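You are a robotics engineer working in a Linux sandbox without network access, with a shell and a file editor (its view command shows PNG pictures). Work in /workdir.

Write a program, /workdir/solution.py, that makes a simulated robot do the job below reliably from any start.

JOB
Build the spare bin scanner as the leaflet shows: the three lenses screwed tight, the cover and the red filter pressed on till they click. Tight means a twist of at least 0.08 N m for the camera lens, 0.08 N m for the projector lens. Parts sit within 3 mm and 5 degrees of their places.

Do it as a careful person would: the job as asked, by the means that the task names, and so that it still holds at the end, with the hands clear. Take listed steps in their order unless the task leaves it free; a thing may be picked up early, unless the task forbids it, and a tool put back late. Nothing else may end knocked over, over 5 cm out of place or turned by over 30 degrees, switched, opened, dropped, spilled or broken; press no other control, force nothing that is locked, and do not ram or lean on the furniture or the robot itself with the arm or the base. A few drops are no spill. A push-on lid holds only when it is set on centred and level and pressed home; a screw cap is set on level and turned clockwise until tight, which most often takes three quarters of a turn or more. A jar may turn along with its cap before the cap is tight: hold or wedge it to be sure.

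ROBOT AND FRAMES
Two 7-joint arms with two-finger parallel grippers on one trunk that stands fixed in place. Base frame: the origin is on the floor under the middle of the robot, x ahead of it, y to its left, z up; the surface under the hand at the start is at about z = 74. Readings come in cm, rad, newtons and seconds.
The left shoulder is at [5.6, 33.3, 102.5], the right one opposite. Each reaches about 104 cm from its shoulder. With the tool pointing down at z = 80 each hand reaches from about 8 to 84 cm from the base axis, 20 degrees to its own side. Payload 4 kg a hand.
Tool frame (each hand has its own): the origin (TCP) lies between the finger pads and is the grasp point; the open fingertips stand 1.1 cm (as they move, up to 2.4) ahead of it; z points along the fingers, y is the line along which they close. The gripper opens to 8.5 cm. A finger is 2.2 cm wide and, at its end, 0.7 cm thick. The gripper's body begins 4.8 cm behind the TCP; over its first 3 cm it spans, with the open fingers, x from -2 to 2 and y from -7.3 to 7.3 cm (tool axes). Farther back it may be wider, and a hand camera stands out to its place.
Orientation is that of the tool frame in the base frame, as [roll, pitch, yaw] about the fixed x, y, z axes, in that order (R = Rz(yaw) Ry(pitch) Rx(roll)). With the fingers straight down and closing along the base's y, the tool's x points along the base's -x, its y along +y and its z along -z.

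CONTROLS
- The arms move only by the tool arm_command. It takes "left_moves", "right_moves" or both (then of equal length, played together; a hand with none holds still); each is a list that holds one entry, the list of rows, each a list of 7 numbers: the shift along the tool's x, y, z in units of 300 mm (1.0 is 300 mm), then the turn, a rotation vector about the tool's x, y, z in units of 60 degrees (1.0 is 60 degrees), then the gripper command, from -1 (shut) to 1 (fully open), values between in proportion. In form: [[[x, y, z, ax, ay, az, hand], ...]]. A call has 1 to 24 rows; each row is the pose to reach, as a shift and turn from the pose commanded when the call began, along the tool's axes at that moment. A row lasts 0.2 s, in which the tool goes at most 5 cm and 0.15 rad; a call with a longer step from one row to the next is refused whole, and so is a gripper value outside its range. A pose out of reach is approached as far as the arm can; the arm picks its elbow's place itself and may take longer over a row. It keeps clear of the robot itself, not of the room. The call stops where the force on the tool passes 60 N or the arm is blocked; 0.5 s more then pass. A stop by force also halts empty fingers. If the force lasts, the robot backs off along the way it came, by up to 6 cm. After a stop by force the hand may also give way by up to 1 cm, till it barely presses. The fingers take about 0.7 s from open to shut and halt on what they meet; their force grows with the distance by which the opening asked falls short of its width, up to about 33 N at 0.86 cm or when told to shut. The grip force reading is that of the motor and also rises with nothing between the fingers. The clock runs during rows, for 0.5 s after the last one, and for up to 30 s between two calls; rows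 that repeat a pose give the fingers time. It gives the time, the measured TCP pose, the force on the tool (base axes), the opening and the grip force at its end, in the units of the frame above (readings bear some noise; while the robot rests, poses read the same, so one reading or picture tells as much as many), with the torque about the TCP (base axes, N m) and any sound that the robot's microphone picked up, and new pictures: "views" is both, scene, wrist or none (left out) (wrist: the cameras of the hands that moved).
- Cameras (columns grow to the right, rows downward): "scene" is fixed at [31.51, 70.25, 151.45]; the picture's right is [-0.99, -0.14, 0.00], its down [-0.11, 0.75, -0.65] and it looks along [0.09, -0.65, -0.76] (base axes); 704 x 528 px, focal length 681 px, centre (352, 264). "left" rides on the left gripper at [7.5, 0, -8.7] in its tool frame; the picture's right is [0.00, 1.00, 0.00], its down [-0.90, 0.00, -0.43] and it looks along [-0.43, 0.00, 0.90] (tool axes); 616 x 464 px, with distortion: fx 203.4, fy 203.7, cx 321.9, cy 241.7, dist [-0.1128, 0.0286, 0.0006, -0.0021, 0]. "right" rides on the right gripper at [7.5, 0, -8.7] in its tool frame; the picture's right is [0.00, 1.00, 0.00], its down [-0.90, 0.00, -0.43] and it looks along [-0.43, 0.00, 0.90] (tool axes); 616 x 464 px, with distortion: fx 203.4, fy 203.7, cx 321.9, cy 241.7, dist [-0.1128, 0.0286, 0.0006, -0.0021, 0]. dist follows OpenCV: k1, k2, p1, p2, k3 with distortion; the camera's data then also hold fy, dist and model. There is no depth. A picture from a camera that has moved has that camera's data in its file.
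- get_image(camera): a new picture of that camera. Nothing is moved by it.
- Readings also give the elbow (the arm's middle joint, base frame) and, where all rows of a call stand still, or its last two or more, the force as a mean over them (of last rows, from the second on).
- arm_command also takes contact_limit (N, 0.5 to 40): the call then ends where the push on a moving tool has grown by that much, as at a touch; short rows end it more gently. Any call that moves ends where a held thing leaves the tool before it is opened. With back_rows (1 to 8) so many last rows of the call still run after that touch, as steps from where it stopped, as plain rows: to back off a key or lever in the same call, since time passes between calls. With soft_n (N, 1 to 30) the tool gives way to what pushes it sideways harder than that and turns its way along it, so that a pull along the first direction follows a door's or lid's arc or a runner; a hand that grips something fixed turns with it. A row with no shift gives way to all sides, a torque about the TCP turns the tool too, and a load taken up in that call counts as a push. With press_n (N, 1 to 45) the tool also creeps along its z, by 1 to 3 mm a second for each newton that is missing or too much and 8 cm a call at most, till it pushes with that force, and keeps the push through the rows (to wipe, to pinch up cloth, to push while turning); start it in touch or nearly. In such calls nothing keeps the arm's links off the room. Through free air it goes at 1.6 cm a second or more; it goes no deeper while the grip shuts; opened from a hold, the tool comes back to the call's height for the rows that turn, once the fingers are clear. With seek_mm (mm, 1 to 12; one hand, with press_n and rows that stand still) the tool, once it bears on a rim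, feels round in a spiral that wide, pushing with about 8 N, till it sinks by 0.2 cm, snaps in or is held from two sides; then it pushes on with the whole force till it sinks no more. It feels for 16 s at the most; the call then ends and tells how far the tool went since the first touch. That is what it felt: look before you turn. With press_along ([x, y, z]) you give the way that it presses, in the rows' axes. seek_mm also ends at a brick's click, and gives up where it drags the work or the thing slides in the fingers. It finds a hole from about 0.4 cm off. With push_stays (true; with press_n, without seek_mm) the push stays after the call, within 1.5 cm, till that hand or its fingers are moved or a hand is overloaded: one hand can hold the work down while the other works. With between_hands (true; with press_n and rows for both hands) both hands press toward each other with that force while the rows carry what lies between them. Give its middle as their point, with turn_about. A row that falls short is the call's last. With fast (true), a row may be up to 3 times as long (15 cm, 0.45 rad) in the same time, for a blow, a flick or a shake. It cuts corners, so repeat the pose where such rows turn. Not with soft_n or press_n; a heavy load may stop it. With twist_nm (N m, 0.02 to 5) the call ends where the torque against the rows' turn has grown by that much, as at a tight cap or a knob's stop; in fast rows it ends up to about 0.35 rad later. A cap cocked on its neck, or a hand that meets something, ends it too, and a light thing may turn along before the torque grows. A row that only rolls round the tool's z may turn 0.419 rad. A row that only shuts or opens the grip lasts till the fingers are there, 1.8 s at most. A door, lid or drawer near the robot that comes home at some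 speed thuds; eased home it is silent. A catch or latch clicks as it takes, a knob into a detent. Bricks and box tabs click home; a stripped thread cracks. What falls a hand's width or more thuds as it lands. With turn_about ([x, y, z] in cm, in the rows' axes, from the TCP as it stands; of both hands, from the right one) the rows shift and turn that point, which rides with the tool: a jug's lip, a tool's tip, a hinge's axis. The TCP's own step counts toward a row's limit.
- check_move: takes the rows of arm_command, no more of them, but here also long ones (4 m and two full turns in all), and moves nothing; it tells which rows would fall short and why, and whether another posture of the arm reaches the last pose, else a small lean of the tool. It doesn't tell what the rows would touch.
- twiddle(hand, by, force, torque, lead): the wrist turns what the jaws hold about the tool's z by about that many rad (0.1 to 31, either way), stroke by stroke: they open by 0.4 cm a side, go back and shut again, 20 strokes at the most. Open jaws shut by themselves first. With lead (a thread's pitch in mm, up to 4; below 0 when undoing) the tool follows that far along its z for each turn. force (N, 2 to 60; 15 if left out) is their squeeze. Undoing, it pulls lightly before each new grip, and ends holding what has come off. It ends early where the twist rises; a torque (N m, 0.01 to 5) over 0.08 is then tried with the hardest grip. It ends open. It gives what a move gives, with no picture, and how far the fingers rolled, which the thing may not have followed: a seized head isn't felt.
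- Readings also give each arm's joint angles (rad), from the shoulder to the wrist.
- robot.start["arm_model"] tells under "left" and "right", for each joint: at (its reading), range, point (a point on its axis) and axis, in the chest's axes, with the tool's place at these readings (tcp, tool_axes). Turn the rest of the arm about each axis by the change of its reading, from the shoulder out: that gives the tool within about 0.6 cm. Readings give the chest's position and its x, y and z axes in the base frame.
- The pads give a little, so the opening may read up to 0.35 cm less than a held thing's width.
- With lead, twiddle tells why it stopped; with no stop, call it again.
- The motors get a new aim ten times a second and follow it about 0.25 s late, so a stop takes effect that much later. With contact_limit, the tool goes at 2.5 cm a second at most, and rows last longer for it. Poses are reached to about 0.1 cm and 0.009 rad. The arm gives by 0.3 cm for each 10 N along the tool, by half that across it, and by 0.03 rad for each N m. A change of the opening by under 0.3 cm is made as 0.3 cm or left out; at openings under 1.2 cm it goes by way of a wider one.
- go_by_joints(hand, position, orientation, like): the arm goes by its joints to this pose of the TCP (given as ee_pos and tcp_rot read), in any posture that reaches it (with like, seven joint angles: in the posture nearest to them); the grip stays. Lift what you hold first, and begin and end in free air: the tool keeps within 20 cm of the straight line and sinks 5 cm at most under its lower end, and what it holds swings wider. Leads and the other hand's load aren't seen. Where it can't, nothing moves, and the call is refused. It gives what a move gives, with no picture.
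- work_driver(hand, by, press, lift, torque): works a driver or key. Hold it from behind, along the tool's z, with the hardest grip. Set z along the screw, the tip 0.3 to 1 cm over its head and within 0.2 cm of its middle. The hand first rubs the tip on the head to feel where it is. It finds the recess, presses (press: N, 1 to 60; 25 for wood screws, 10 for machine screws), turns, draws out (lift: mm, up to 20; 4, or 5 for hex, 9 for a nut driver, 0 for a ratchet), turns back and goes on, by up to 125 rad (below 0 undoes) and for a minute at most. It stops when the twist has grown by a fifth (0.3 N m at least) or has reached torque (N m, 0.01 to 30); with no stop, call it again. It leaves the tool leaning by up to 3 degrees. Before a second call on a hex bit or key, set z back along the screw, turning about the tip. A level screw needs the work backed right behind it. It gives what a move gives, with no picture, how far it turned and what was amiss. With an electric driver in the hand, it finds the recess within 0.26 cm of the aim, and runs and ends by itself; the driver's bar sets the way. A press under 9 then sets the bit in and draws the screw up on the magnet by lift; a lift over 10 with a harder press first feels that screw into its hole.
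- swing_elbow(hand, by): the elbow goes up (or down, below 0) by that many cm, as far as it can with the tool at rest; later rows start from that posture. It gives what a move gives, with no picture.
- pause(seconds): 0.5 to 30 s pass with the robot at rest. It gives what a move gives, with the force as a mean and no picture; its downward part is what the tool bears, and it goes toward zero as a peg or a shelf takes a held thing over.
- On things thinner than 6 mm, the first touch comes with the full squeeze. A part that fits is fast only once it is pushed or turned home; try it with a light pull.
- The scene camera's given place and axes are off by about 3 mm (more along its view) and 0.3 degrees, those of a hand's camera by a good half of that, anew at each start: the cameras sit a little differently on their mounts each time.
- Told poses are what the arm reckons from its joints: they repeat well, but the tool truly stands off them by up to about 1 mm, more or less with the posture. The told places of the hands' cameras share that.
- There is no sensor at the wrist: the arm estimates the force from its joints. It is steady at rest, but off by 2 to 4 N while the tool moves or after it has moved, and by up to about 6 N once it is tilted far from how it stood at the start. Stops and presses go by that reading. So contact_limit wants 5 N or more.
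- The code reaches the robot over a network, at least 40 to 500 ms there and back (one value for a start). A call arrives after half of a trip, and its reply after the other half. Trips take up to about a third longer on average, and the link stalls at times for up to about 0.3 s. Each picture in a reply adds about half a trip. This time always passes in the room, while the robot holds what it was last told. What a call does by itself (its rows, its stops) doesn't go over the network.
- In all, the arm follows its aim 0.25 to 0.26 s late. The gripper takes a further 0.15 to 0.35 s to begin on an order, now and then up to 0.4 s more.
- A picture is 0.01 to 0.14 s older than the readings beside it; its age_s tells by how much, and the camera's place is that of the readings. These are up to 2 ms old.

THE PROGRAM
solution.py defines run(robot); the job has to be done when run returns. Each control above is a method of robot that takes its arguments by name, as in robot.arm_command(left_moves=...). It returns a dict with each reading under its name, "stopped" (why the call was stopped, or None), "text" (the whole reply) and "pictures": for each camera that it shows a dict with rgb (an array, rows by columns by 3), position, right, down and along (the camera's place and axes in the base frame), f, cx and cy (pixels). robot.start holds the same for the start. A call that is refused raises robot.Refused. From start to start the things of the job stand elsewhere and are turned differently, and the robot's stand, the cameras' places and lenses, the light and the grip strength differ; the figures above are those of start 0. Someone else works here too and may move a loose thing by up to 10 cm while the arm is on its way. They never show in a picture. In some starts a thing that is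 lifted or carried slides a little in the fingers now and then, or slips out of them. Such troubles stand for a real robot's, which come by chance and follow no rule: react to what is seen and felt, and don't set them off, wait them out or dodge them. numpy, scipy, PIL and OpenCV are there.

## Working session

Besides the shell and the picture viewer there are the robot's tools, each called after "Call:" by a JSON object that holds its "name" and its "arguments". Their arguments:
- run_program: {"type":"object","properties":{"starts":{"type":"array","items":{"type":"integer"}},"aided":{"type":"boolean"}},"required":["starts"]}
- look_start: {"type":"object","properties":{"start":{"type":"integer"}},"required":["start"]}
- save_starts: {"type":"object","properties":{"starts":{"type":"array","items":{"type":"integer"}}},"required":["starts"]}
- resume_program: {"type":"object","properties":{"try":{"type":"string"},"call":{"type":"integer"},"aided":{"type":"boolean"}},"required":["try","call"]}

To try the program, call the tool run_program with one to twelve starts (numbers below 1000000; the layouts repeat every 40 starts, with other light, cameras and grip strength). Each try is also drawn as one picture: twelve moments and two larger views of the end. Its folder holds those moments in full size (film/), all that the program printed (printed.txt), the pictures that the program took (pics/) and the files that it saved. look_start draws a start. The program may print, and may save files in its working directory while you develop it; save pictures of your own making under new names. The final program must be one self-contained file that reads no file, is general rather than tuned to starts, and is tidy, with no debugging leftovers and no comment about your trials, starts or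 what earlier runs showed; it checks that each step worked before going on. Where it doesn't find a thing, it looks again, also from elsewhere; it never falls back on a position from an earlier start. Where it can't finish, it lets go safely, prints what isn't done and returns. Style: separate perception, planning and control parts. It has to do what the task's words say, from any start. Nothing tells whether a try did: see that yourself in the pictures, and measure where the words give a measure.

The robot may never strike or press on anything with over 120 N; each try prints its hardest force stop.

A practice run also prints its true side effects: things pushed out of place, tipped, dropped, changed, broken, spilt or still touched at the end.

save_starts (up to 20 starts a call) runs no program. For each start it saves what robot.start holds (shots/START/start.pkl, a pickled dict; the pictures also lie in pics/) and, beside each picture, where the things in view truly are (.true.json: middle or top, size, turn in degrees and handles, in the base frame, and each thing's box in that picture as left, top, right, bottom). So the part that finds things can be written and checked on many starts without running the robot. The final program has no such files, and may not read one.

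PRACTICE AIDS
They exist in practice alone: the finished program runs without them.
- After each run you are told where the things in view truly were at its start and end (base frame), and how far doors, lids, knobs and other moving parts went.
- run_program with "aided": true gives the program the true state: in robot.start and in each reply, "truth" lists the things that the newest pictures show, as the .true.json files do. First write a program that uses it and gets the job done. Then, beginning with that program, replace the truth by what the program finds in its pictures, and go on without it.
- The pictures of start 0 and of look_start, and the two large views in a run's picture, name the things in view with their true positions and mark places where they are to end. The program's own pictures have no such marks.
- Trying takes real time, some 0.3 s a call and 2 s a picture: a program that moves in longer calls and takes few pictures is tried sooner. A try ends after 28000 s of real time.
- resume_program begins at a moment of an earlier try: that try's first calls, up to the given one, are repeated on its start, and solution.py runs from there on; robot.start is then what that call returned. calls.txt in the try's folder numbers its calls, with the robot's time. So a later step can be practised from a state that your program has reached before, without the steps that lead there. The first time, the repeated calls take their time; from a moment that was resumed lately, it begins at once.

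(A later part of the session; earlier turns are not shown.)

```bash
cd /workdir; cat src/50_reach.py src/55_grasps.py
```

```text
# ======================================================================
# Planning: where a hand can go
# ======================================================================

DOWN = pose(turn=(0, np.pi, 0))                 # fingers down, camera toward the robot
CLUTTER = Thing(Shape('clutter', 2.0).solid((0, -90, TABLE_TOP), (110, 90, 79.0)), pose())      # room for any loose part


def tool_down(at, roll, lean=(0, 0, 0)):
    return pose(at, lean) @ pose(turn=np.multiply.outer(roll, UP)) @ DOWN


def lean_of(tools):
    return np.arccos(np.clip(-tools[..., 2, 2], -1, 1))


def backed(tools, by):
    return tools @ pose((0, 0, -by))


class Kinematics:
    """An arm with its elbow up."""

    EASY = np.array([(-2.4, 2.4), (-0.3, 1.9), (-1, 1), (0.45, 2.46), (-1.6, 1.6), (0.15, 1.9), (-2.55, 2.55)])

    def __init__(self, model, chest):
        self.at, self.points = np.array(model['at']), apply(chest, model['point'])
        self.axes = unit(np.array(model['axis']) @ chest[:3, :3].T)
        tool = pose(model['tcp'])
        tool[:3, :3] = np.transpose(model['tool_axes'])
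        self.tool, self.shoulder = chest @ tool, self.points[1]
        self.sign = np.sign(self.shoulder[1])

    def bearing(self, points):
        away = np.asarray(points) - self.shoulder
        return np.arctan2(away[..., 1], away[..., 0])

    def forward(self, joints):
        T, points, axes = np.tile(np.eye(4), (len(joints), 1, 1)), [], []
        for point, axis, turn in zip(self.points, self.axes, (joints - self.at).T):
            points.append(T[:, :3, :3] @ point + T[:, :3, 3])
            axes.append(T[:, :3, :3] @ axis)
            T = T @ pose(point, np.outer(turn, axis)) @ pose(-point)
        return T @ self.tool, np.stack(points, 1), np.stack(axes, 1)

    def solve(self, tools):
        """Joint angles for a stack of tool poses, and how far (rad) they stay inside their easy ranges."""
        joints, free = np.tile([0, 0.5, 0, 1.6, 0, 1.05, 0.0], (len(tools), 1)), [0, 1, 3, 4, 5]
        joints[:, 0] = self.axes[0, 2] * self.bearing(backed(tools, 31)[:, :3, 3])
        for _ in range(12):
            T, points, axes = self.forward(joints)
            miss = np.c_[tools[:, :3, 3] - T[:, :3, 3], 30 * (tools[:, :3, 2] - T[:, :3, 2])]
            rates = np.concatenate([np.cross(axes, T[:, None, :3, 3] - points), 30 * np.cross(axes, T[:, None, :3, 2])], -1)
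            rates = rates[:, free]
            step = np.linalg.solve(rates @ np.swapaxes(rates, 1, 2) + 2 * np.eye(5), rates @ miss[..., None])[..., 0]
            joints[:, free] += step / np.maximum(np.abs(step).max(1, keepdims=True) / 0.4, 1)
        joints[:, 6] = yaw_of(inverse(T) @ tools) * np.sign(np.sum(axes[:, 6] * T[:, :3, 2], 1))
        ease = np.minimum(joints - self.EASY[:, 0], self.EASY[:, 1] - joints).min(1)
        outward = np.minimum(tools[:, 1, 3] * self.sign, points[:, 5, 1] * self.sign)
        ease = np.minimum(ease, (outward + 30) / 60)            # the other arm waits on the far side
        return joints, np.where(length(miss) < 0.2, ease, -1.0)

    def ease(self, tools):
        return self.solve(tools)[1]


@lru_cache(maxsize=None)
def hand_points(opening):
    """Points on the hand's surface, and the margin that each wants."""
    boxes = finger_boxes(opening) + HAND_BOXES
    grades = [(0.55, 0.1), (0.9, 0.15), (1.3, 0.3), (1.3, 0.3), (2.0, 0.4)] * 2 + [(2.5, 0.7), (5.0, 1.5), (2.0, 0.7), (4.0, 1.2)]
    points, margins = [], []
    for (lo, hi), (step, margin) in zip(boxes, grades):
        filled = lattice(lo, hi, step)
        points.append(filled[box_clearance(filled, lo, hi) > -0.01])
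        margins += [margin] * len(points[-1])
    return np.vstack(points), np.array(margins)


def room(tools, opening, things, load=None):
    """The spare room (cm, 3 at most) round a hand and its load at a stack of poses."""
    points, margins = hand_points(round(float(opening), 1))
    if load is not None:
        skin = load.shape.skin[::1 + len(load.shape.skin) // 250]
        points, margins = np.vstack([points, apply(load.pose, skin)]), np.r_[margins, np.zeros(len(skin))]
    cloud = apply(tools, points).astype(np.float32)
    least = cloud[..., 2] - TABLE_TOP
    for thing in things:
        corners = apply(thing.pose, thing.shape.corners)
        lo, hi = corners.min(0) - 3.5, corners.max(0) + 3.5
        near = (cloud[..., 2] < hi[2]) & (cloud[..., 0] > lo[0]) & (cloud[..., 0] < hi[0])
        near &= (cloud[..., 1] > lo[1]) & (cloud[..., 1] < hi[1])
        least[near] = np.minimum(least[near], thing.clearance(cloud[near]))
    return np.minimum((least - margins).min(-1), 3.0)


def straight(start, goal, pace):
    """Poses along the straight way to a goal, one for each row of a command."""
    turn = turn_between(start, goal)
    count = int(max(distance(start, goal) / pace, length(turn) / 0.13)) + 1
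    share = np.arange(1, count + 1)[:, None] / count
    return shifted(turned(np.tile(start, (count, 1, 1)), share * turn), share * (goal - start)[:3, 3])


def swing(arm, start, goal, pace):
    """Poses from start to goal that pass round the shoulder and roll the way that the wrist allows."""
    leans = [turn_onto(-UP, T[:3, 2]) if lean_of(T) > 1e-4 else np.zeros(3) for T in (start, goal)]
    rolls = [yaw_of(pose(turn=-lean) @ T @ DOWN) for lean, T in zip(leans, (start, goal))]
    ends = np.array([start[:3, 3], goal[:3, 3]])
    nearest = min(length((ends - arm.shoulder)[:, :2]).min(), 33.0)
    short, ways = wrap(rolls[1] - rolls[0]), []
    for roll in (short, short - np.copysign(2 * np.pi, short)):
        count = int(max(1.1 * distance(start, goal) / pace, (abs(roll) + length(leans[1] - leans[0])) / 0.14)) + 1
        share = np.arange(1, count + 1)[:, None] / count
        at = ends[0] + share * (ends[1] - ends[0])
        away = (at - arm.shoulder) * (1, 1, 0)
        at += unit(away) * np.maximum(nearest - length(away), 0)[:, None]
        poses = tool_down(at, rolls[0] + share[:, 0] * roll, leans[0] + share * (leans[1] - leans[0]))
        if np.abs(np.diff(arm.solve(np.concatenate([start[None], poses]))[0][:, 6])).max() < np.pi:
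            return poses
        ways.append(poses)
    return ways[0]


def route(arm, start, goal, opening, things, load=None, pace=4.4):
    """A way up, across and down that is as low as it can be while clear of all things."""
    best, best_room = None, -np.inf
    lowest = min(start[2, 3], goal[2, 3])
    for height in lowest + np.array([0, 2, 4, 6, 9, 13, 18]):
        top, over = (shifted(T, UP * max(height - T[2, 3], 0)) for T in (start, goal))
        across = swing(arm, top, over, pace)
        spare = room(swing(arm, top, over, 1.5) if len(across) < 8 else across, opening, things + [CLUTTER], load).min()
        if spare > best_room + 0.2:
            rise = [straight(start, top, pace), top[None]] if distance(start, top) > 0.1 else []
            fall = [over[None], straight(over, goal, 2.5)] if distance(over, goal) > 0.1 else []
            best, best_room = np.concatenate(rise + [across] + fall), spare
        if spare > 1.8:
            break
    return best


def within_reach(arm, tools):
    """Tool poses moved toward or away from the shoulder to where the arm gets with ease."""
    away = (tools[:, :3, 3] - arm.shoulder) * (1, 1, 0)
    return shifted(tools, unit(away) * (np.clip(length(away), 28, 68) - length(away))[:, None])


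def viewpoints(arm, point, opening, things, load=None, height=12.0):
    """Tool poses from which the camera sees a point well, each from another side."""
    rolls = np.arange(12) * np.pi / 6
    for lift in (0, 4, 9):
        tools = within_reach(arm, tool_down(np.asarray(point) + UP * (height + lift), rolls) @ pose((-1.5, 0, 0)))
        good = (arm.ease(tools) > 0.02) & (room(tools, opening, things + [CLUTTER], load) > 1.0)
        if good.sum() >= 5:
            break
    return tools[good]


def spread_out(arm, start, tools, count):
    """A few of the tool poses, about a quarter of a roll apart, in the order of the least rolling."""
    if len(tools) <= count:
        return tools
    wrist = arm.solve(np.concatenate([start[None], tools]))[0][:, 6]
    now, wrist = wrist[0], wrist[1:]
    span = min(1.6 * (count - 1), np.ptp(wrist))
    middle = np.clip(now, wrist.min() + span / 2, wrist.max() - span / 2)
    wanted = middle + np.linspace(-span, span, count) / 2 * (1 if now < middle else -1)
    return tools[list(dict.fromkeys(np.abs(wrist - wanted[:, None]).argmin(1)))]


# ======================================================================
# Planning: grasps and moves
# ======================================================================

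# Widths along the part's x and y (None: not gripped that way), height of the grip's middle,
# and how far the fingertips may reach past it; the first reach is the deepest one that lets the part be fitted.
GRIPS = {
    CAMERA_MODULE: ((2.9, 2.9), 1.5, (0.0, 0.6)),
    PROJECTOR_MODULE: ((4.4, 3.6), 1.5, (0.0, 0.6)),
    HEAT_SINK: ((2.4, 4.0), 1.4, (-0.1, 0.5)),
    GREEN_CARD: ((0.4, None), 1.5, (0.0, -0.4)),
    BLUE_CARD: ((0.4, None), 1.5, (0.0, -0.4)),
    CAMERA_LENS: ((3.0, 3.0), 1.85, (0.5, 0.0)),
    PROJECTOR_LENS: ((3.4, 3.4), 1.9, (0.5, 0.0)),
    FILTER: ((3.5, 3.5), 0.65, (0.35, 0.1, -0.1)),
    COVER: ((None, 5.6), 1.5, (0.2,)),
}
HOVER = 5.5                                     # the hand stops this far from a grasp to look
SLACK = 0.9                                     # the fingers open this much wider than a part to leave it
STROKE = 2.6                                    # how far the wrist rolls in a stroke on a lens
STEEPEST = 47 * DEG                             # lean of a hand that sets a part down


@dataclass
class Grasp:
    """A way to hold a part, and (once tried out at a place) with which hand and how well."""
    hold: np.ndarray                            # the part's pose in the tool frame
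    width: float
    fitting: bool                               # along the part's axis, as fitting it needs
    merit: float = 0.0
    side: str = None
    opening: float = 0.0
    sink: float = 0.0                           # the hand is sent this much lower, to bear on the ground

    def tool(self, poses):
        return poses @ inverse(self.hold)


@dataclass
class Move:
    part: Thing
    grasp: Grasp
    target: np.ndarray                          # the part's pose at the end
    final: bool                                 # to its seat, not to a stop on the way


@lru_cache(maxsize=None)
def grasps_of(shape):
    widths, height, reaches = GRIPS[shape]
    steps, out = np.arange(-12, 12) * 15 * DEG, []
    spins = steps[::6] if shape.symmetry else steps[::2]
    offsets = (0, -2.5, 2.5) if shape is COVER else (0, -0.6, 0.6) if shape.symmetry and shape not in CARDS else (0,)
    for spin, pitch, reach, offset in itertools.product(spins, [0] if shape is COVER else steps, reaches, offsets):
        width = widths[int(abs(np.cos(spin)) > 0.5)]
        if width and not (offset and pitch):
            tool = pose(UP * height, UP * spin) @ pose(turn=(0, pitch, 0)) @ DOWN @ pose((offset, 0, reach - fingertip(width)))
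            fitting = abs(pitch) <= (31 * DEG if shape in CARDS else 0) and reach <= reaches[0]
            merit = 0.6 * reach - 0.3 * (offset != 0) - (0.2 if shape is HEAT_SINK and width < 3 else 0)
            out.append(Grasp(inverse(tool), width, fitting, merit))
    if shape in CARDS:
        out += edge_grasps(shape)
    elif shape is not COVER:                    # by its two ends
        for spin, flip, reach in itertools.product(steps, (1, -1), (0.0, 0.6)):
            tool = pose(shape.middle, UP * spin) @ pose(turn=(flip * np.pi / 2, 0, 0))
            tool = tool @ pose((0, 0, reach - fingertip(shape.size[2])))
            out.append(Grasp(inverse(tool), shape.size[2], False, 0.6 * reach - 0.5))
    return out


def edge_grasps(card):
    """Grasps for a card that lies flat: by two edges, with the fingertips (or a corner of each) on the ground."""
    out = []
    for face, roll in itertools.product((0, np.pi), (0, np.pi)):
        for pitch, height in itertools.product(np.arange(30, 76, 7.5) * DEG, (2.6, 2.0)):
            tool = pose(turn=UP * face) @ pose((-0.08, 0, height), (0, pitch, 0)) @ DOWN
            tool = tool @ pose((-1.1, 0, -fingertip(4.0)), UP * roll)
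            out.append(Grasp(inverse(tool), 4.0, pitch < 53 * DEG, 0.2 * height - 1.0, sink=0.2))
        for spin, width in ((0, 4.0), (np.pi / 2, 3.0)):
            tool = pose(turn=UP * face) @ pose((-0.08, 0, 1.5), (0, np.pi / 2, 0)) @ DOWN
            out.append(Grasp(inverse(tool @ pose((0, 0, -fingertip(width)), UP * (roll + spin))), width, False, sink=0.2))
    return out


def resting_turn(shape, grasp, upright):
    """The turn in which a held part comes to rest, upright or else on its side, under the least lean of the hand."""
    back = -grasp.hold[2, :3] * (1, 1, 0) + (1e-3, 0, 0)
    if shape.symmetry:
        back = back * (np.abs(back) == np.abs(back).max())
    return pose() if upright else pose(turn=turn_onto(unit(back), UP))


def standing_on(shape, turns, spots):
    """Poses with these turns whose middles are over the spots and whose lowest points are on them."""
    corners = apply(turns, shape.corners)
    foot = np.c_[apply(turns, [shape.middle])[:, 0, :2], corners[..., 2].min(1)]
    return shifted(turns, spots - foot)


class Planner:
    """Chooses how to get a part to its seat: straight there, or by way of standing it up somewhere."""

    def __init__(self, arms):
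        self.arms = arms                        # kinematics by side
        self.busy = None                        # the side that is at work
        self.failed = []                        # sides and tool poses that came to nothing

    def plan(self, part, seats, things):
        """The next move for a part; seats are the poses that it may end in, the better ones first."""
        part.pose = facing_its_lean(part)
        return self.direct(part, seats, things) or self.stand_up(part, seats, things) or self.lay_out(part, seats, things)

    def doubt(self, side, tools):
        near = [(distance(tools, tool) < 2) & (length(turn_between(tools, tool)) < 0.3)
                for which, tool in self.failed if which == side]
        return 0.8 * np.sum(near, axis=0)

    def picks(self, part, things, wanted):
        """Those of the wanted grasps with which a hand can take a part where it is, the best first."""
        grasps = list(filter(wanted, grasps_of(part.shape)))
        tools = part.pose @ inverse(np.array([grasp.hold for grasp in grasps]))
        keep = lean_of(tools) < 62 * DEG
        grasps, tools, out = list(itertools.compress(grasps, keep)), tools[keep], []
        if not grasps:
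            return out
        ease = {side: np.minimum(arm.ease(tools), arm.ease(backed(tools, HOVER))) for side, arm in self.arms.items()}
        handy = {side: 2 * np.minimum(ease[side], 0.3) + 0.1 * (side == self.busy) - self.doubt(side, tools)
                 + 0.02 * min(part.middle[1] * arm.sign, 0) for side, arm in self.arms.items()}
        widths = np.array([grasp.width for grasp in grasps])
        for width in np.unique(widths):
            rows = np.flatnonzero((widths == width) & (np.max(list(ease.values()), axis=0) > 0))
            shut = np.minimum(room(tools[rows], width, things), room(shifted(tools[rows], 3 * UP), width, things))
            rows, shut = rows[shut > 0], shut[shut > 0]
            for slack in (2.0, 1.3, 0.8):
                opening = max(width + slack, 1.3)
                spare = np.min([room(backed(tools[rows], by), opening, things) for by in (0, 2, HOVER)] + [shut], axis=0)
                done = spare > (0 if slack < 1 else np.minimum(0.25, shut - 0.01))
                for i, free in zip(rows[done], spare[done]):
                    merit = grasps[i].merit + 1.5 * min(free, 0.3 if part.shape is FILTER else 0.6) + 0.3 * slack
                    out += [replace(grasps[i], side=side, opening=opening, merit=merit - 0.4 * lean_of(tools[i]) + handy[side][i])
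                            for side in ease if ease[side][i] > 0]
                rows, shut = rows[~done], shut[~done]
        return sorted(out, key=lambda grasp: -grasp.merit)

    def drops(self, grasp, targets, things, rolls=(0,)):
        """How well a hand with this grasp can leave its part at each of a stack of poses; -inf where it can't."""
        arm, tools = self.arms[grasp.side], grasp.tool(targets)
        ease = np.min([arm.ease(shifted(tools, HOVER * UP))] + [arm.ease(tools @ pose(turn=UP * roll)) for roll in rolls], 0)
        merit, tools = np.full(len(tools), -np.inf), tools[ease > 0]
        opening = max(grasp.width + SLACK, 1.3)
        spare = np.min([room(tools, grasp.width, things), room(backed(tools, 2.5), opening, things)]
                       + [room(tools @ pose(turn=UP * roll), opening, things) for roll in rolls], 0)
        good = 2 * np.minimum(ease[ease > 0], 0.4) + np.minimum(spare, 0.6) - self.doubt(grasp.side, tools)
        merit[ease > 0] = np.where(spare > 0, good, -np.inf)
        return merit

    def roll_needed(self, part, grasp, targets):
        wrist = self.arms[grasp.side].solve(grasp.tool(np.concatenate([part.pose[None], targets])))[0][:, 6]
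        return np.abs(wrist[1:] - wrist[0])

    def to_seat(self, part, grasps, seats, things):
        """The best move to a seat with one of these grasps."""
        best, best_merit = None, -np.inf
        rolls = np.linspace(0, STROKE, 5) if part.shape in LENSES else (0,)
        ends = shifted(seats, 0.45 * UP) if part.shape in CARDS else seats          # a card slides home by itself
        for grasp in grasps:
            total = grasp.merit + self.drops(grasp, ends, things, rolls) - 0.08 * self.roll_needed(part, grasp, seats)
            if total.max() > best_merit:
                best, best_merit = Move(part, grasp, seats[total.argmax()], True), total.max()
        return best

    def direct(self, part, seats, things):
        picks = self.picks(part, things, lambda grasp: grasp.fitting)
        tries = 8 if part.shape.symmetry else 2
        return self.to_seat(part, [grasp for side in self.arms for grasp in [g for g in picks if g.side == side][:tries]],
                            seats, things)

    def stand_up(self, part, seats, things):
        """A move that leaves the part upright on a free spot from which it can go to its seat."""
        picks = self.picks(part, things, lambda grasp: lean_of(inverse(grasp.hold)) < STEEPEST)
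        return self.stop_over(part, picks, things, True, lambda there: self.direct(there, seats, things))

    def lay_out(self, part, seats, things):
        """A move that leaves the part on its side on a free spot where it can be stood up."""
        def open_to_stand_up(there):
            if part.shape in CARDS:
                return self.direct(there, seats, things)
            there.pose = facing_its_lean(there)
            return self.picks(there, things, lambda grasp: lean_of(inverse(grasp.hold)) < STEEPEST
                              and abs(grasp.tool(there.pose)[2, 1]) < 0.3)

        if part.shape is COVER:
            return None
        return self.stop_over(part, self.picks(part, things, lambda grasp: True), things, False, open_to_stand_up)

    def stop_over(self, part, picks, things, upright, leads_on=lambda there: True):
        """A move with one of these grasps to a free spot."""
        spots, options = free_spots(things, part.middle, part.shape), []
        spins = pose(turn=np.outer(np.arange(12) * np.pi / 6, UP))
        if part.shape is COVER:
            spins = pose(turn=np.outer(yaw_of(part.pose) + np.arange(2) * np.pi, UP))
        if part.shape in CARDS and not upright:
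            picks = [grasp for grasp in picks if grasp.width > 1]
        for grasp in varied(picks, 8) if len(spots) else []:
            turns = spins @ resting_turn(part.shape, grasp, upright)
            lean = lean_of(grasp.tool(turns[0]))
            if lean < STEEPEST + 10 * DEG:
                targets = standing_on(part.shape, np.tile(turns, (len(spots), 1, 1)), np.repeat(spots[:, :3], len(turns), 0))
                total = grasp.merit + self.drops(grasp, shifted(targets, 0.25 * UP), things) - 0.5 * lean
                total += np.repeat(spots[:, 3], len(turns)) - 0.08 * self.roll_needed(part, grasp, targets)
                options += [(total[i], grasp, targets[i]) for i in np.flatnonzero(np.isfinite(total))]
        tried = []
        for _, grasp, target in sorted(options, key=lambda option: -option[0]):
            there = Thing(part.shape, target)
            if len(tried) < 24 and not any(alike(there, other) for other in tried):
                tried.append(there)
                if leads_on(there):
                    return Move(part, grasp, target, False)
        return None

    def set_aside(self, part, picks, things):
        return self.stop_over(part, picks, things, True) or self.stop_over(part, picks, things, False)

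    def clear_way(self, part, seats, things, movable):
        """A move that takes away a loose neighbour which keeps the hands from a part or from its seat."""
        def nearness(other):
            return min(other.clearance(part.middle), other.clearance(seats[0, :3, 3]))

        for other in sorted(movable, key=nearness)[:3]:
            rest = [thing for thing in things if thing is not other]
            if nearness(other) < 10 and self.plan(part, seats, rest):
                other.pose = facing_its_lean(other)
                move = self.set_aside(other, self.picks(other, rest + [part], lambda grasp: True), rest + [part])
                if move:
                    return move
        return None


def alike(one, other):
    return length(one.middle - other.middle) < 1 and one.pose[:3, 2] @ other.pose[:3, 2] > 0.95


def varied(picks, count):
    """The best grasps, with no more than two from the same hand and direction."""
    chosen = []
    for grasp in picks:
        if sum(other.side == grasp.side and length(turn_between(other.hold, grasp.hold)) < 0.2 for other in chosen) < 2:
            chosen.append(grasp)
        if len(chosen) == 2 * count:
            break
    return chosen


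def facing_its_lean(part):
    """A part's pose; that of a round one is spun about its axis so that its y is level."""
    if part.shape.symmetry or abs(part.pose[2, 2]) > np.cos(DEG):
        return part.pose
    return part.pose @ pose(turn=UP * np.arctan2(part.pose[2, 1], part.pose[2, 0]))


def free_spots(things, near, shape, count=6):
    """Level places with room round them for a part: rows of x, y, z and merit."""
    board = next(thing for thing in things if thing.shape is BOARD)
    points = apply(board.pose, lattice((-46, -12, 0), (46, 14, 0), 2.0))
    heights = ground_under(points[:, None] + lattice((-3, -3, 0), (3, 3, 0), 1.5), things)
    points[:, 2] = heights[:, 0]
    points = points[(np.ptp(heights, axis=1) < 0.01) & (points[:, 2] < BOARD_TOP + 0.01)]
    along = lattice((-12, 0, 0), (12, 0, 0), 3.0) @ board.pose[:3, :3].T if shape is COVER else np.zeros((1, 3))
    spare = np.min([thing.clearance(points[:, None] + along + UP * 0.5).min(1) for thing in things if thing is not board], 0)
    merit = np.where(spare > 3.5, 0.2 * np.minimum(spare, 7.5) - 0.01 * length(points - near), -np.inf)
    merit -= 0.04 * np.maximum(38 - points[:, 0], 0) + 0.02 * np.maximum(np.abs(points[:, 1]) - 18, 0)
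    chosen = []
    while len(chosen) < count and merit.max() > -np.inf:
        chosen.append(np.r_[points[merit.argmax()], merit.max()])
        merit[length(points - chosen[-1][:3]) < 9] = -np.inf
    return np.reshape(chosen, (-1, 4))
```

```bash
cd /workdir; cat src/60_control.py; cat tools/build.sh tools/probe.py tools/guard.py tools/show.sh
```

```text
# ======================================================================
# Control: one hand
# ======================================================================

class Setback(Exception):
    """Something did not go as planned."""


class Lost(Setback):
    """A part is not where it should be; it was last known at this place."""

    def __init__(self, why, place):
        super().__init__(why)
        self.place = place


class Hand:
    def __init__(self, robot, side, readings):
        self.robot, self.side, self.readings = robot, side, readings
        chest = pose(readings['chest position'])
        chest[:3, :3] = np.transpose(readings['chest axes'])
        self.arm, self.camera = Kinematics(readings['arm_model'][side], chest), Camera()
        self.aim, self.opening = self.tool, FULL_OPENING        # as last commanded
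        self.load, self.width = None, 0.0                       # the held part, in the tool frame

    @property
    def tool(self):
        turn = Rotation.from_euler('xyz', self.readings[f'{self.side}_tcp_rot']).as_rotvec()
        return pose(self.readings[f'{self.side}_ee_pos'], turn)

    @property
    def gap(self):
        return self.readings[f'{self.side}_finger_gap']

    @property
    def held(self):
        """The pose of the held part."""
        return self.tool @ self.load.pose

    def view(self, reply):
        return View(reply['pictures'][self.side], self.tool, self.gap, self.camera)

    def call(self, control, **arguments):
        try:
            reply = getattr(self.robot, control)(**arguments)
        except self.robot.Refused as refusal:
            raise Setback(f'{control} was refused: {refusal}') from refusal
        self.readings.update(reply)
        return reply

    def command(self, poses, **options):
        """One call that takes the tool through these poses."""
        steps = inverse(self.aim) @ poses
        grip = np.full(len(poses), np.clip(2 * self.opening / FULL_OPENING - 1, -1, 1))
        rows = np.c_[steps[:, :3, 3] / 30, rotation_vector(steps[:, :3, :3]) / (60 * DEG), grip]
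        reply = self.call('arm_command', **{f'{self.side}_moves': [rows.tolist()]}, **options)
        self.aim = poses[-1] if not reply['stopped'] and self.is_at(poses[-1], 0.18, 0.016) else self.tool
        if self.load and self.gap < max(self.width - 1.2, 0.1):
            lost = Lost(f'the {self.load.shape.name} slipped out of the fingers', apply(self.held, self.load.shape.middle))
            self.load = None
            raise lost
        return reply

    def is_at(self, goal, within, angle):
        return distance(self.tool, goal) < within and length(turn_between(self.tool, goal)) < angle

    def still(self, rows, **options):
        return self.command(np.tile(self.aim, (rows, 1, 1)), **options)

    def follow(self, poses, look=False):
        """Moves through free air; with look, gives the view from the end."""
        poses = np.concatenate([poses, poses[-1:]]) if look else poses
        for chunk in np.array_split(poses, -(-len(poses) // 20)):
            last = look and len(poses) == len(chunk)
            poses = poses[len(chunk):]
            reply = self.command(chunk, **({'views': 'wrist'} if last else {}))
            if reply['stopped']:
                raise Setback(reply['stopped'])
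            if not self.is_at(chunk[-1], 3.0, 0.12):
                raise Setback(f'the {self.side} hand did not get where it was sent')
        return self.view(reply) if look else None

    def move(self, goal, look=False, pace=2.5):
        return self.follow(straight(self.aim, goal, pace), look)

    def travel(self, goal, things, look=False):
        opening = self.width if self.load else max(self.opening, self.gap)
        view = self.follow(route(self.arm, self.aim, goal, opening, things, self.load), look)
        if not self.is_at(goal, 0.6, 0.04):
            view = self.move(goal, look)
        if not self.is_at(goal, 0.6, 0.04):
            raise Setback(f'the {self.side} hand did not get where it was sent')
        return view

    def creep(self, goal, by_way_of=None, limit=8.0, pace=0.5):
        """Moves slowly toward a pose until something is felt; gives the way that is left."""
        poses = straight(self.aim, goal, pace)
        if by_way_of is not None:
            poses = np.concatenate([straight(self.aim, by_way_of, 0.8), straight(by_way_of, goal, pace)])
        for _ in range(3):                                      # the force reading is rough while the arm moves
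            before = self.tool
            self.command(poses[:24], contact_limit=limit)
            if distance(self.tool, goal) < 0.3 or distance(self.tool, before) < 0.25:
                break
            poses = straight(self.aim, goal, min(pace, 0.25))
        return distance(self.tool, goal)

    def settle(self, goal, points, within):
        """Brings the tool to a pose so exactly that these points (tool frame) are nearly where they belong."""
        aim = goal
        for _ in range(6):
            wiggle = aim @ pose((0, 0, -0.4), (0, 0, 0.03))     # the arm ignores very small steps
            self.command(np.concatenate([straight(self.aim, wiggle, 1.5), aim[None]]))
            if np.abs(apply(self.tool, points) - apply(goal, points))[:, :2].max() < within:
                break
            aim = shifted(turned(self.aim, 0.8 * turn_between(self.tool, goal)), 0.8 * (goal - self.tool)[:3, 3])
        if not self.is_at(goal, 0.4, 0.04):
            raise Setback(f'the {self.side} hand did not get where it was sent')

    def press(self, force, **options):
        """Presses straight down; gives what was heard."""
        along = -self.aim[2, :3]
        reply = self.still(7, press_n=force, press_along=along.tolist(), **options)
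        self.aim = shifted(self.tool, -0.05 * force * UP)       # the arm gave by so much
        return reply.get('heard')

    def set_fingers(self, opening):
        self.opening = opening
        aim = self.aim
        self.still(3)
        self.aim = aim

    def grip(self, shape, hold, width):
        """Shuts the fingers on a part of this width."""
        self.set_fingers(0.0)
        if not -0.45 < self.gap - width < 0.6 or self.gap < 0.1:
            raise Lost(f'the fingers did not close on the {shape.name}', apply(self.tool @ hold, shape.middle))
        self.load, self.width = Thing(shape, hold), self.gap

    def let_go(self):
        self.load = None
        self.set_fingers(min(max(self.gap + SLACK, 1.3), FULL_OPENING))

    def back_off(self, by=4.0, look=False):
        goal = backed(self.tool, by)
        return self.follow(straight(self.aim, goal, 2.0), look)

    def lift(self, by):
        self.follow(straight(self.aim, shifted(self.tool, by * UP), 1.5))

    def lift_clear(self, height):
        """Lifts the held part, unless its lowest point is already this high."""
        by = height - apply(self.held, self.load.shape.corners)[:, 2].min()
        if by > 0.3:
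            self.lift(by)

    def turn_screw(self, by, torque):
        """Turns what stands between the fingers; gives how far, and whether the twist was reached."""
        reply = self.call('twiddle', hand=self.side, by=by, torque=torque, lead=float(np.sign(by)), force=25)
        self.aim, self.opening, self.load = self.tool, self.gap, None
        return abs(reply.get('fingers rolled', 0.0)), 'torque asked' in (reply['stopped'] or '')

    def unwind(self, goal):
        """Goes by its joints to a pose in free air, with the elbow up."""
        like = self.arm.solve(goal[None])[0][0]
        self.call('go_by_joints', hand=self.side, position=goal[:3, 3].tolist(), like=like.tolist(),
                  orientation=Rotation.from_matrix(goal[:3, :3]).as_euler('xyz').tolist())
        self.aim = self.tool


#!/bin/bash
# build.sh [dev]: concatenates src into solution.py; with dev, adds probes and the watchdog
cd /workdir
cat src/*.py > solution.py
if [ "$1" = dev ]; then cat tools/probe.py tools/guard.py >> solution.py; fi
if [ -n "$2" ]; then echo "MAX_WALL=$2" >> solution.py; fi
python3 -c "import ast;ast.parse(open('solution.py').read())" && python3 -m pyflakes solution.py 2>/dev/null | head -20

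# ---- development probes ----
np.set_printoptions(precision=2,suppress=True,linewidth=200)
_N={'camera module':CAMERA_MODULE,'projector module':PROJECTOR_MODULE,'heat sink':HEAT_SINK,'green circuit card':GREEN_CARD,'blue circuit card':BLUE_CARD,'camera lens':CAMERA_LENS,'projector lens':PROJECTOR_LENS,'lens filter':FILTER,'scanner cover':COVER,'scanner chassis':CHASSIS}
_S={'r':{}, 'n':0}
import time as _t
_F=[]
_print=print
def print(*a):
    if not _F: _F.append(open('dbg.txt','w'))
    _print(*a,file=_F[0],flush=True); _print(*a)
def _say(*a):
    if not _F: _F.append(open('dbg.txt','w'))
    _print('   [%d t%.0f c%.0f]'%(_S['n'],_S['r'].get('time',0),_t.process_time()),*a,file=_F[0],flush=True)
def _tr(shape,at):
    shape=CHASSIS if shape is SCANNER else shape
    c=[t for t in _S['r'].get('truth',[]) if _N.get(t['name']) is shape]
    if not c: return ''
    t=min(c,key=lambda t:length(np.array(t['centre'])-at))
    return 'TRUE %s yaw %s tilt %s d %s'%(t['centre'],t.get('yaw'),t.get('tilt'),(at-np.array(t['centre'])))
def _d(t): return '%s %s yaw %.1f tilt %.0f share %.2f%s'%(t.shape.name,t.middle,yaw_of(t.pose)/DEG,tilt_of(t.pose)/DEG,t.share,' free' if t.views else '')
def _wrap(owner,name,after):
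    f=getattr(owner,name) if not isinstance(owner,dict) else owner[name]
    def g(*a,**k):
        r=f(*a,**k)
        try: after(r,*a,**k)
        except Exception as e: print('probe',name,repr(e))
        return r
    owner.__setitem__(name,g) if isinstance(owner,dict) else setattr(owner,name,g)
def _call(r,h,control,**k):
    _S['r']=h.readings; _S['n']+=1
    x=[l[:200] for l in r['text'].split('\n') if not l.startswith(('left_','right_','chest','time','left joints','right joints','truth'))]
    if x or control!='arm_command': _say(h.side,control,{a:b for a,b in k.items() if a in('press_n','seek_mm','by','contact_limit')},x,h.tool[:3,3],'gap',h.gap,'q',np.array(h.readings[h.side+'_joint angles']))
_wrap(Hand,'call',_call)
_wrap(Hand,'press',lambda r,h,f,**k:_say('press',f,k,r,'tool',h.tool[:3,3],'foot',h.held[:3,3] if h.load else None,'F',h.readings[h.side+'_contact_force'],'gap',h.gap))
_wrap(Hand,'settle',lambda r,h,g,p,w:_say('settle err',(h.tool-g)[:3,3],turn_between(g,h.tool)*1000,'goal',g[:3,3]))
_wrap(Hand,'creep',lambda r,h,g,*a,**k:_say('creep left %.2f'%r,'tool',h.tool[:3,3],'foot',h.held[:3,3] if h.load else None,'F',h.readings[h.side+'_contact_force']))
_wrap(Hand,'grip',lambda r,h,s,hold,w:_say('grip',s.name,h.gap,w,'tool',h.tool[:3,3]))
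_seen=[]
def _srch(r,w,*a):
    for t in w.loose:
        if t not in _seen: _seen.append(t); _say('loose',_d(t),_tr(t.shape,t.middle))
    _say('missing',[s.name for s in w.missing()])
_wrap(World,'search',_srch)
_wrap(World,'study',lambda r,w,p,v:_say('study',_d(p),'->',r and _d(r),_tr(p.shape,(r or p).middle)))
_wrap(World,'find_scanner',lambda r,w,v:_say('find_scanner',r,w.scanner and _d(w.scanner)))
_wrap(World,'find_board',lambda r,w,v:_say('find_board',r,w.board and _d(w.board)))
_wrap(World,'read_marks',lambda r,w,v:_say('marks',list(w.slots.values()),_d(w.scanner),'mount',v[0].source.mount[:3,3],rotation_vector(v[0].source.mount[:3,:3])*1000))
_wrap(World,'check_scanner',lambda r,w,v,l=None:_say('check_scanner',r,_d(w.scanner),_tr(CHASSIS,w.scanner.middle)))
_wrap(World,'check_part',lambda r,w,p,v:len(v)==1 and _say('check_part',r,_d(p),_tr(p.shape,p.middle)))
_last={}
_wrap(globals(),'closer_fit',lambda r,*a:_last.update(fit=r))
_wrap(World,'shows_seated',lambda r,w,s,seat,v:_say('seated',r,s.name,'share %.2f'%_last['fit'][1],'n',len(v),'off',apply(_last['fit'][0],s.middle)-apply(w.scanner.pose@seat,s.middle),'tilt %.1f'%(tilt_of(_last['fit'][0])/DEG),_tr(s,apply(w.scanner.pose@seat,s.middle))))
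_wrap(globals(),'in_hand',lambda r,l,v:_say('in_hand',l.shape.name,'share %.2f'%r.share,'shift',(r.pose-l.pose)[:3,3],'turn',turn_between(l.pose,r.pose)/DEG,'z %.2f'%apply(v.tool@r.pose,l.shape.middle)[2],_tr(l.shape,apply(v.tool@r.pose,l.shape.middle))))
def _take(f):
    def g(j,m):
        tp,tt=m.grasp.tool(m.part.pose),m.grasp.tool(m.target)
        _say('PLAN',_d(m.part),m.grasp.side,'final' if m.final else 'via %s tilt %.0f'%(m.target[:3,3].round(0),tilt_of(m.target)/DEG),'lean %.0f->%.0f'%(lean_of(tp)/DEG,lean_of(tt)/DEG),'w %.1f/%.1f'%(m.grasp.width,m.grasp.opening),'merit %.2f'%m.grasp.merit)
        return f(j,m)
    return g
Job.take=_take(Job.take)
MAX_CALLS=700; MAX_WALL=3000

# ---- development harness ----
import time as _time, pickle as _pickle, signal as _signal, traceback as _tb
class _Stop(BaseException): pass
class _Guard:
    def __init__(s,robot,max_calls,max_wall):
        s._r=robot; s.start=robot.start; s.Refused=robot.Refused; s.log=[]; s.t0=_time.time(); s.mc=max_calls; s.mw=max_wall; s.wall=0
        s.log.append(('start',{},s._strip(robot.start),0,0))
    def _strip(s,o):
        o=dict(o)
        if o.get('pictures'):
            o['pictures']={c:{**{k:v for k,v in p.items() if k!='rgb'},'hash':int(p['rgb'][::7,::7].astype('int64').sum())} for c,p in o['pictures'].items()}
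        return o
    def __getattr__(s,name):
        f=getattr(s._r,name)
        def call(**k):
            t=_time.time()
            if len(s.log)>s.mc or t-s.t0>s.mw: raise _Stop()
            o=f(**k); s.wall+=_time.time()-t
            s.log.append((name,k,s._strip(o),t-s.t0,_time.time()-t)); return o
        return call
_inner=run
def run(robot):
    g=_Guard(robot,MAX_CALLS,MAX_WALL)
    def alarm(*a): raise _Stop()
    try: _signal.signal(_signal.SIGALRM,alarm); _signal.alarm(int(MAX_WALL+60))
    except Exception: pass
    try: _inner(g)
    except _Stop: print('WATCHDOG'); _tb.print_exc(limit=-6)
    except Exception: print('CRASH'); print(_tb.format_exc())
    finally:
        try: _signal.alarm(0)
        except Exception: pass
        _pickle.dump(g.log,open('log.pkl','wb'))
        print('wall %.0f s, in calls %.0f s, calls %d, began %.0f'%(_time.time()-g.t0,g.wall,len(g.log),g.t0%10000))
#!/bin/bash
# show.sh run from to [exclude-regex]
sed -e 's/  */ /g' -e "s/; the commanded pose.*\]\( \[\)/']\1/" -e 's/gap \([0-9.]*\) q \[.*/g\1/' -e 's/ c[0-9]*\]/]/' -e 's/the force on the tool changed by as much as was asked/CONTACT/' -e 's/ arm_command//' -e 's/ hand)/)/' -e 's/share /s/' -e 's/stopped in row/row/' runs/$1/dbg.txt | awk -v a=$2 -v b=$3 '{ if (match($0,/^ \[[0-9]+ t/)) { n=substr($1,2)+0 } if (n>=a && n<=b) print }' | grep -v "marks\|find_board\|${4:-zzzz}" | cut -c1-230
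```

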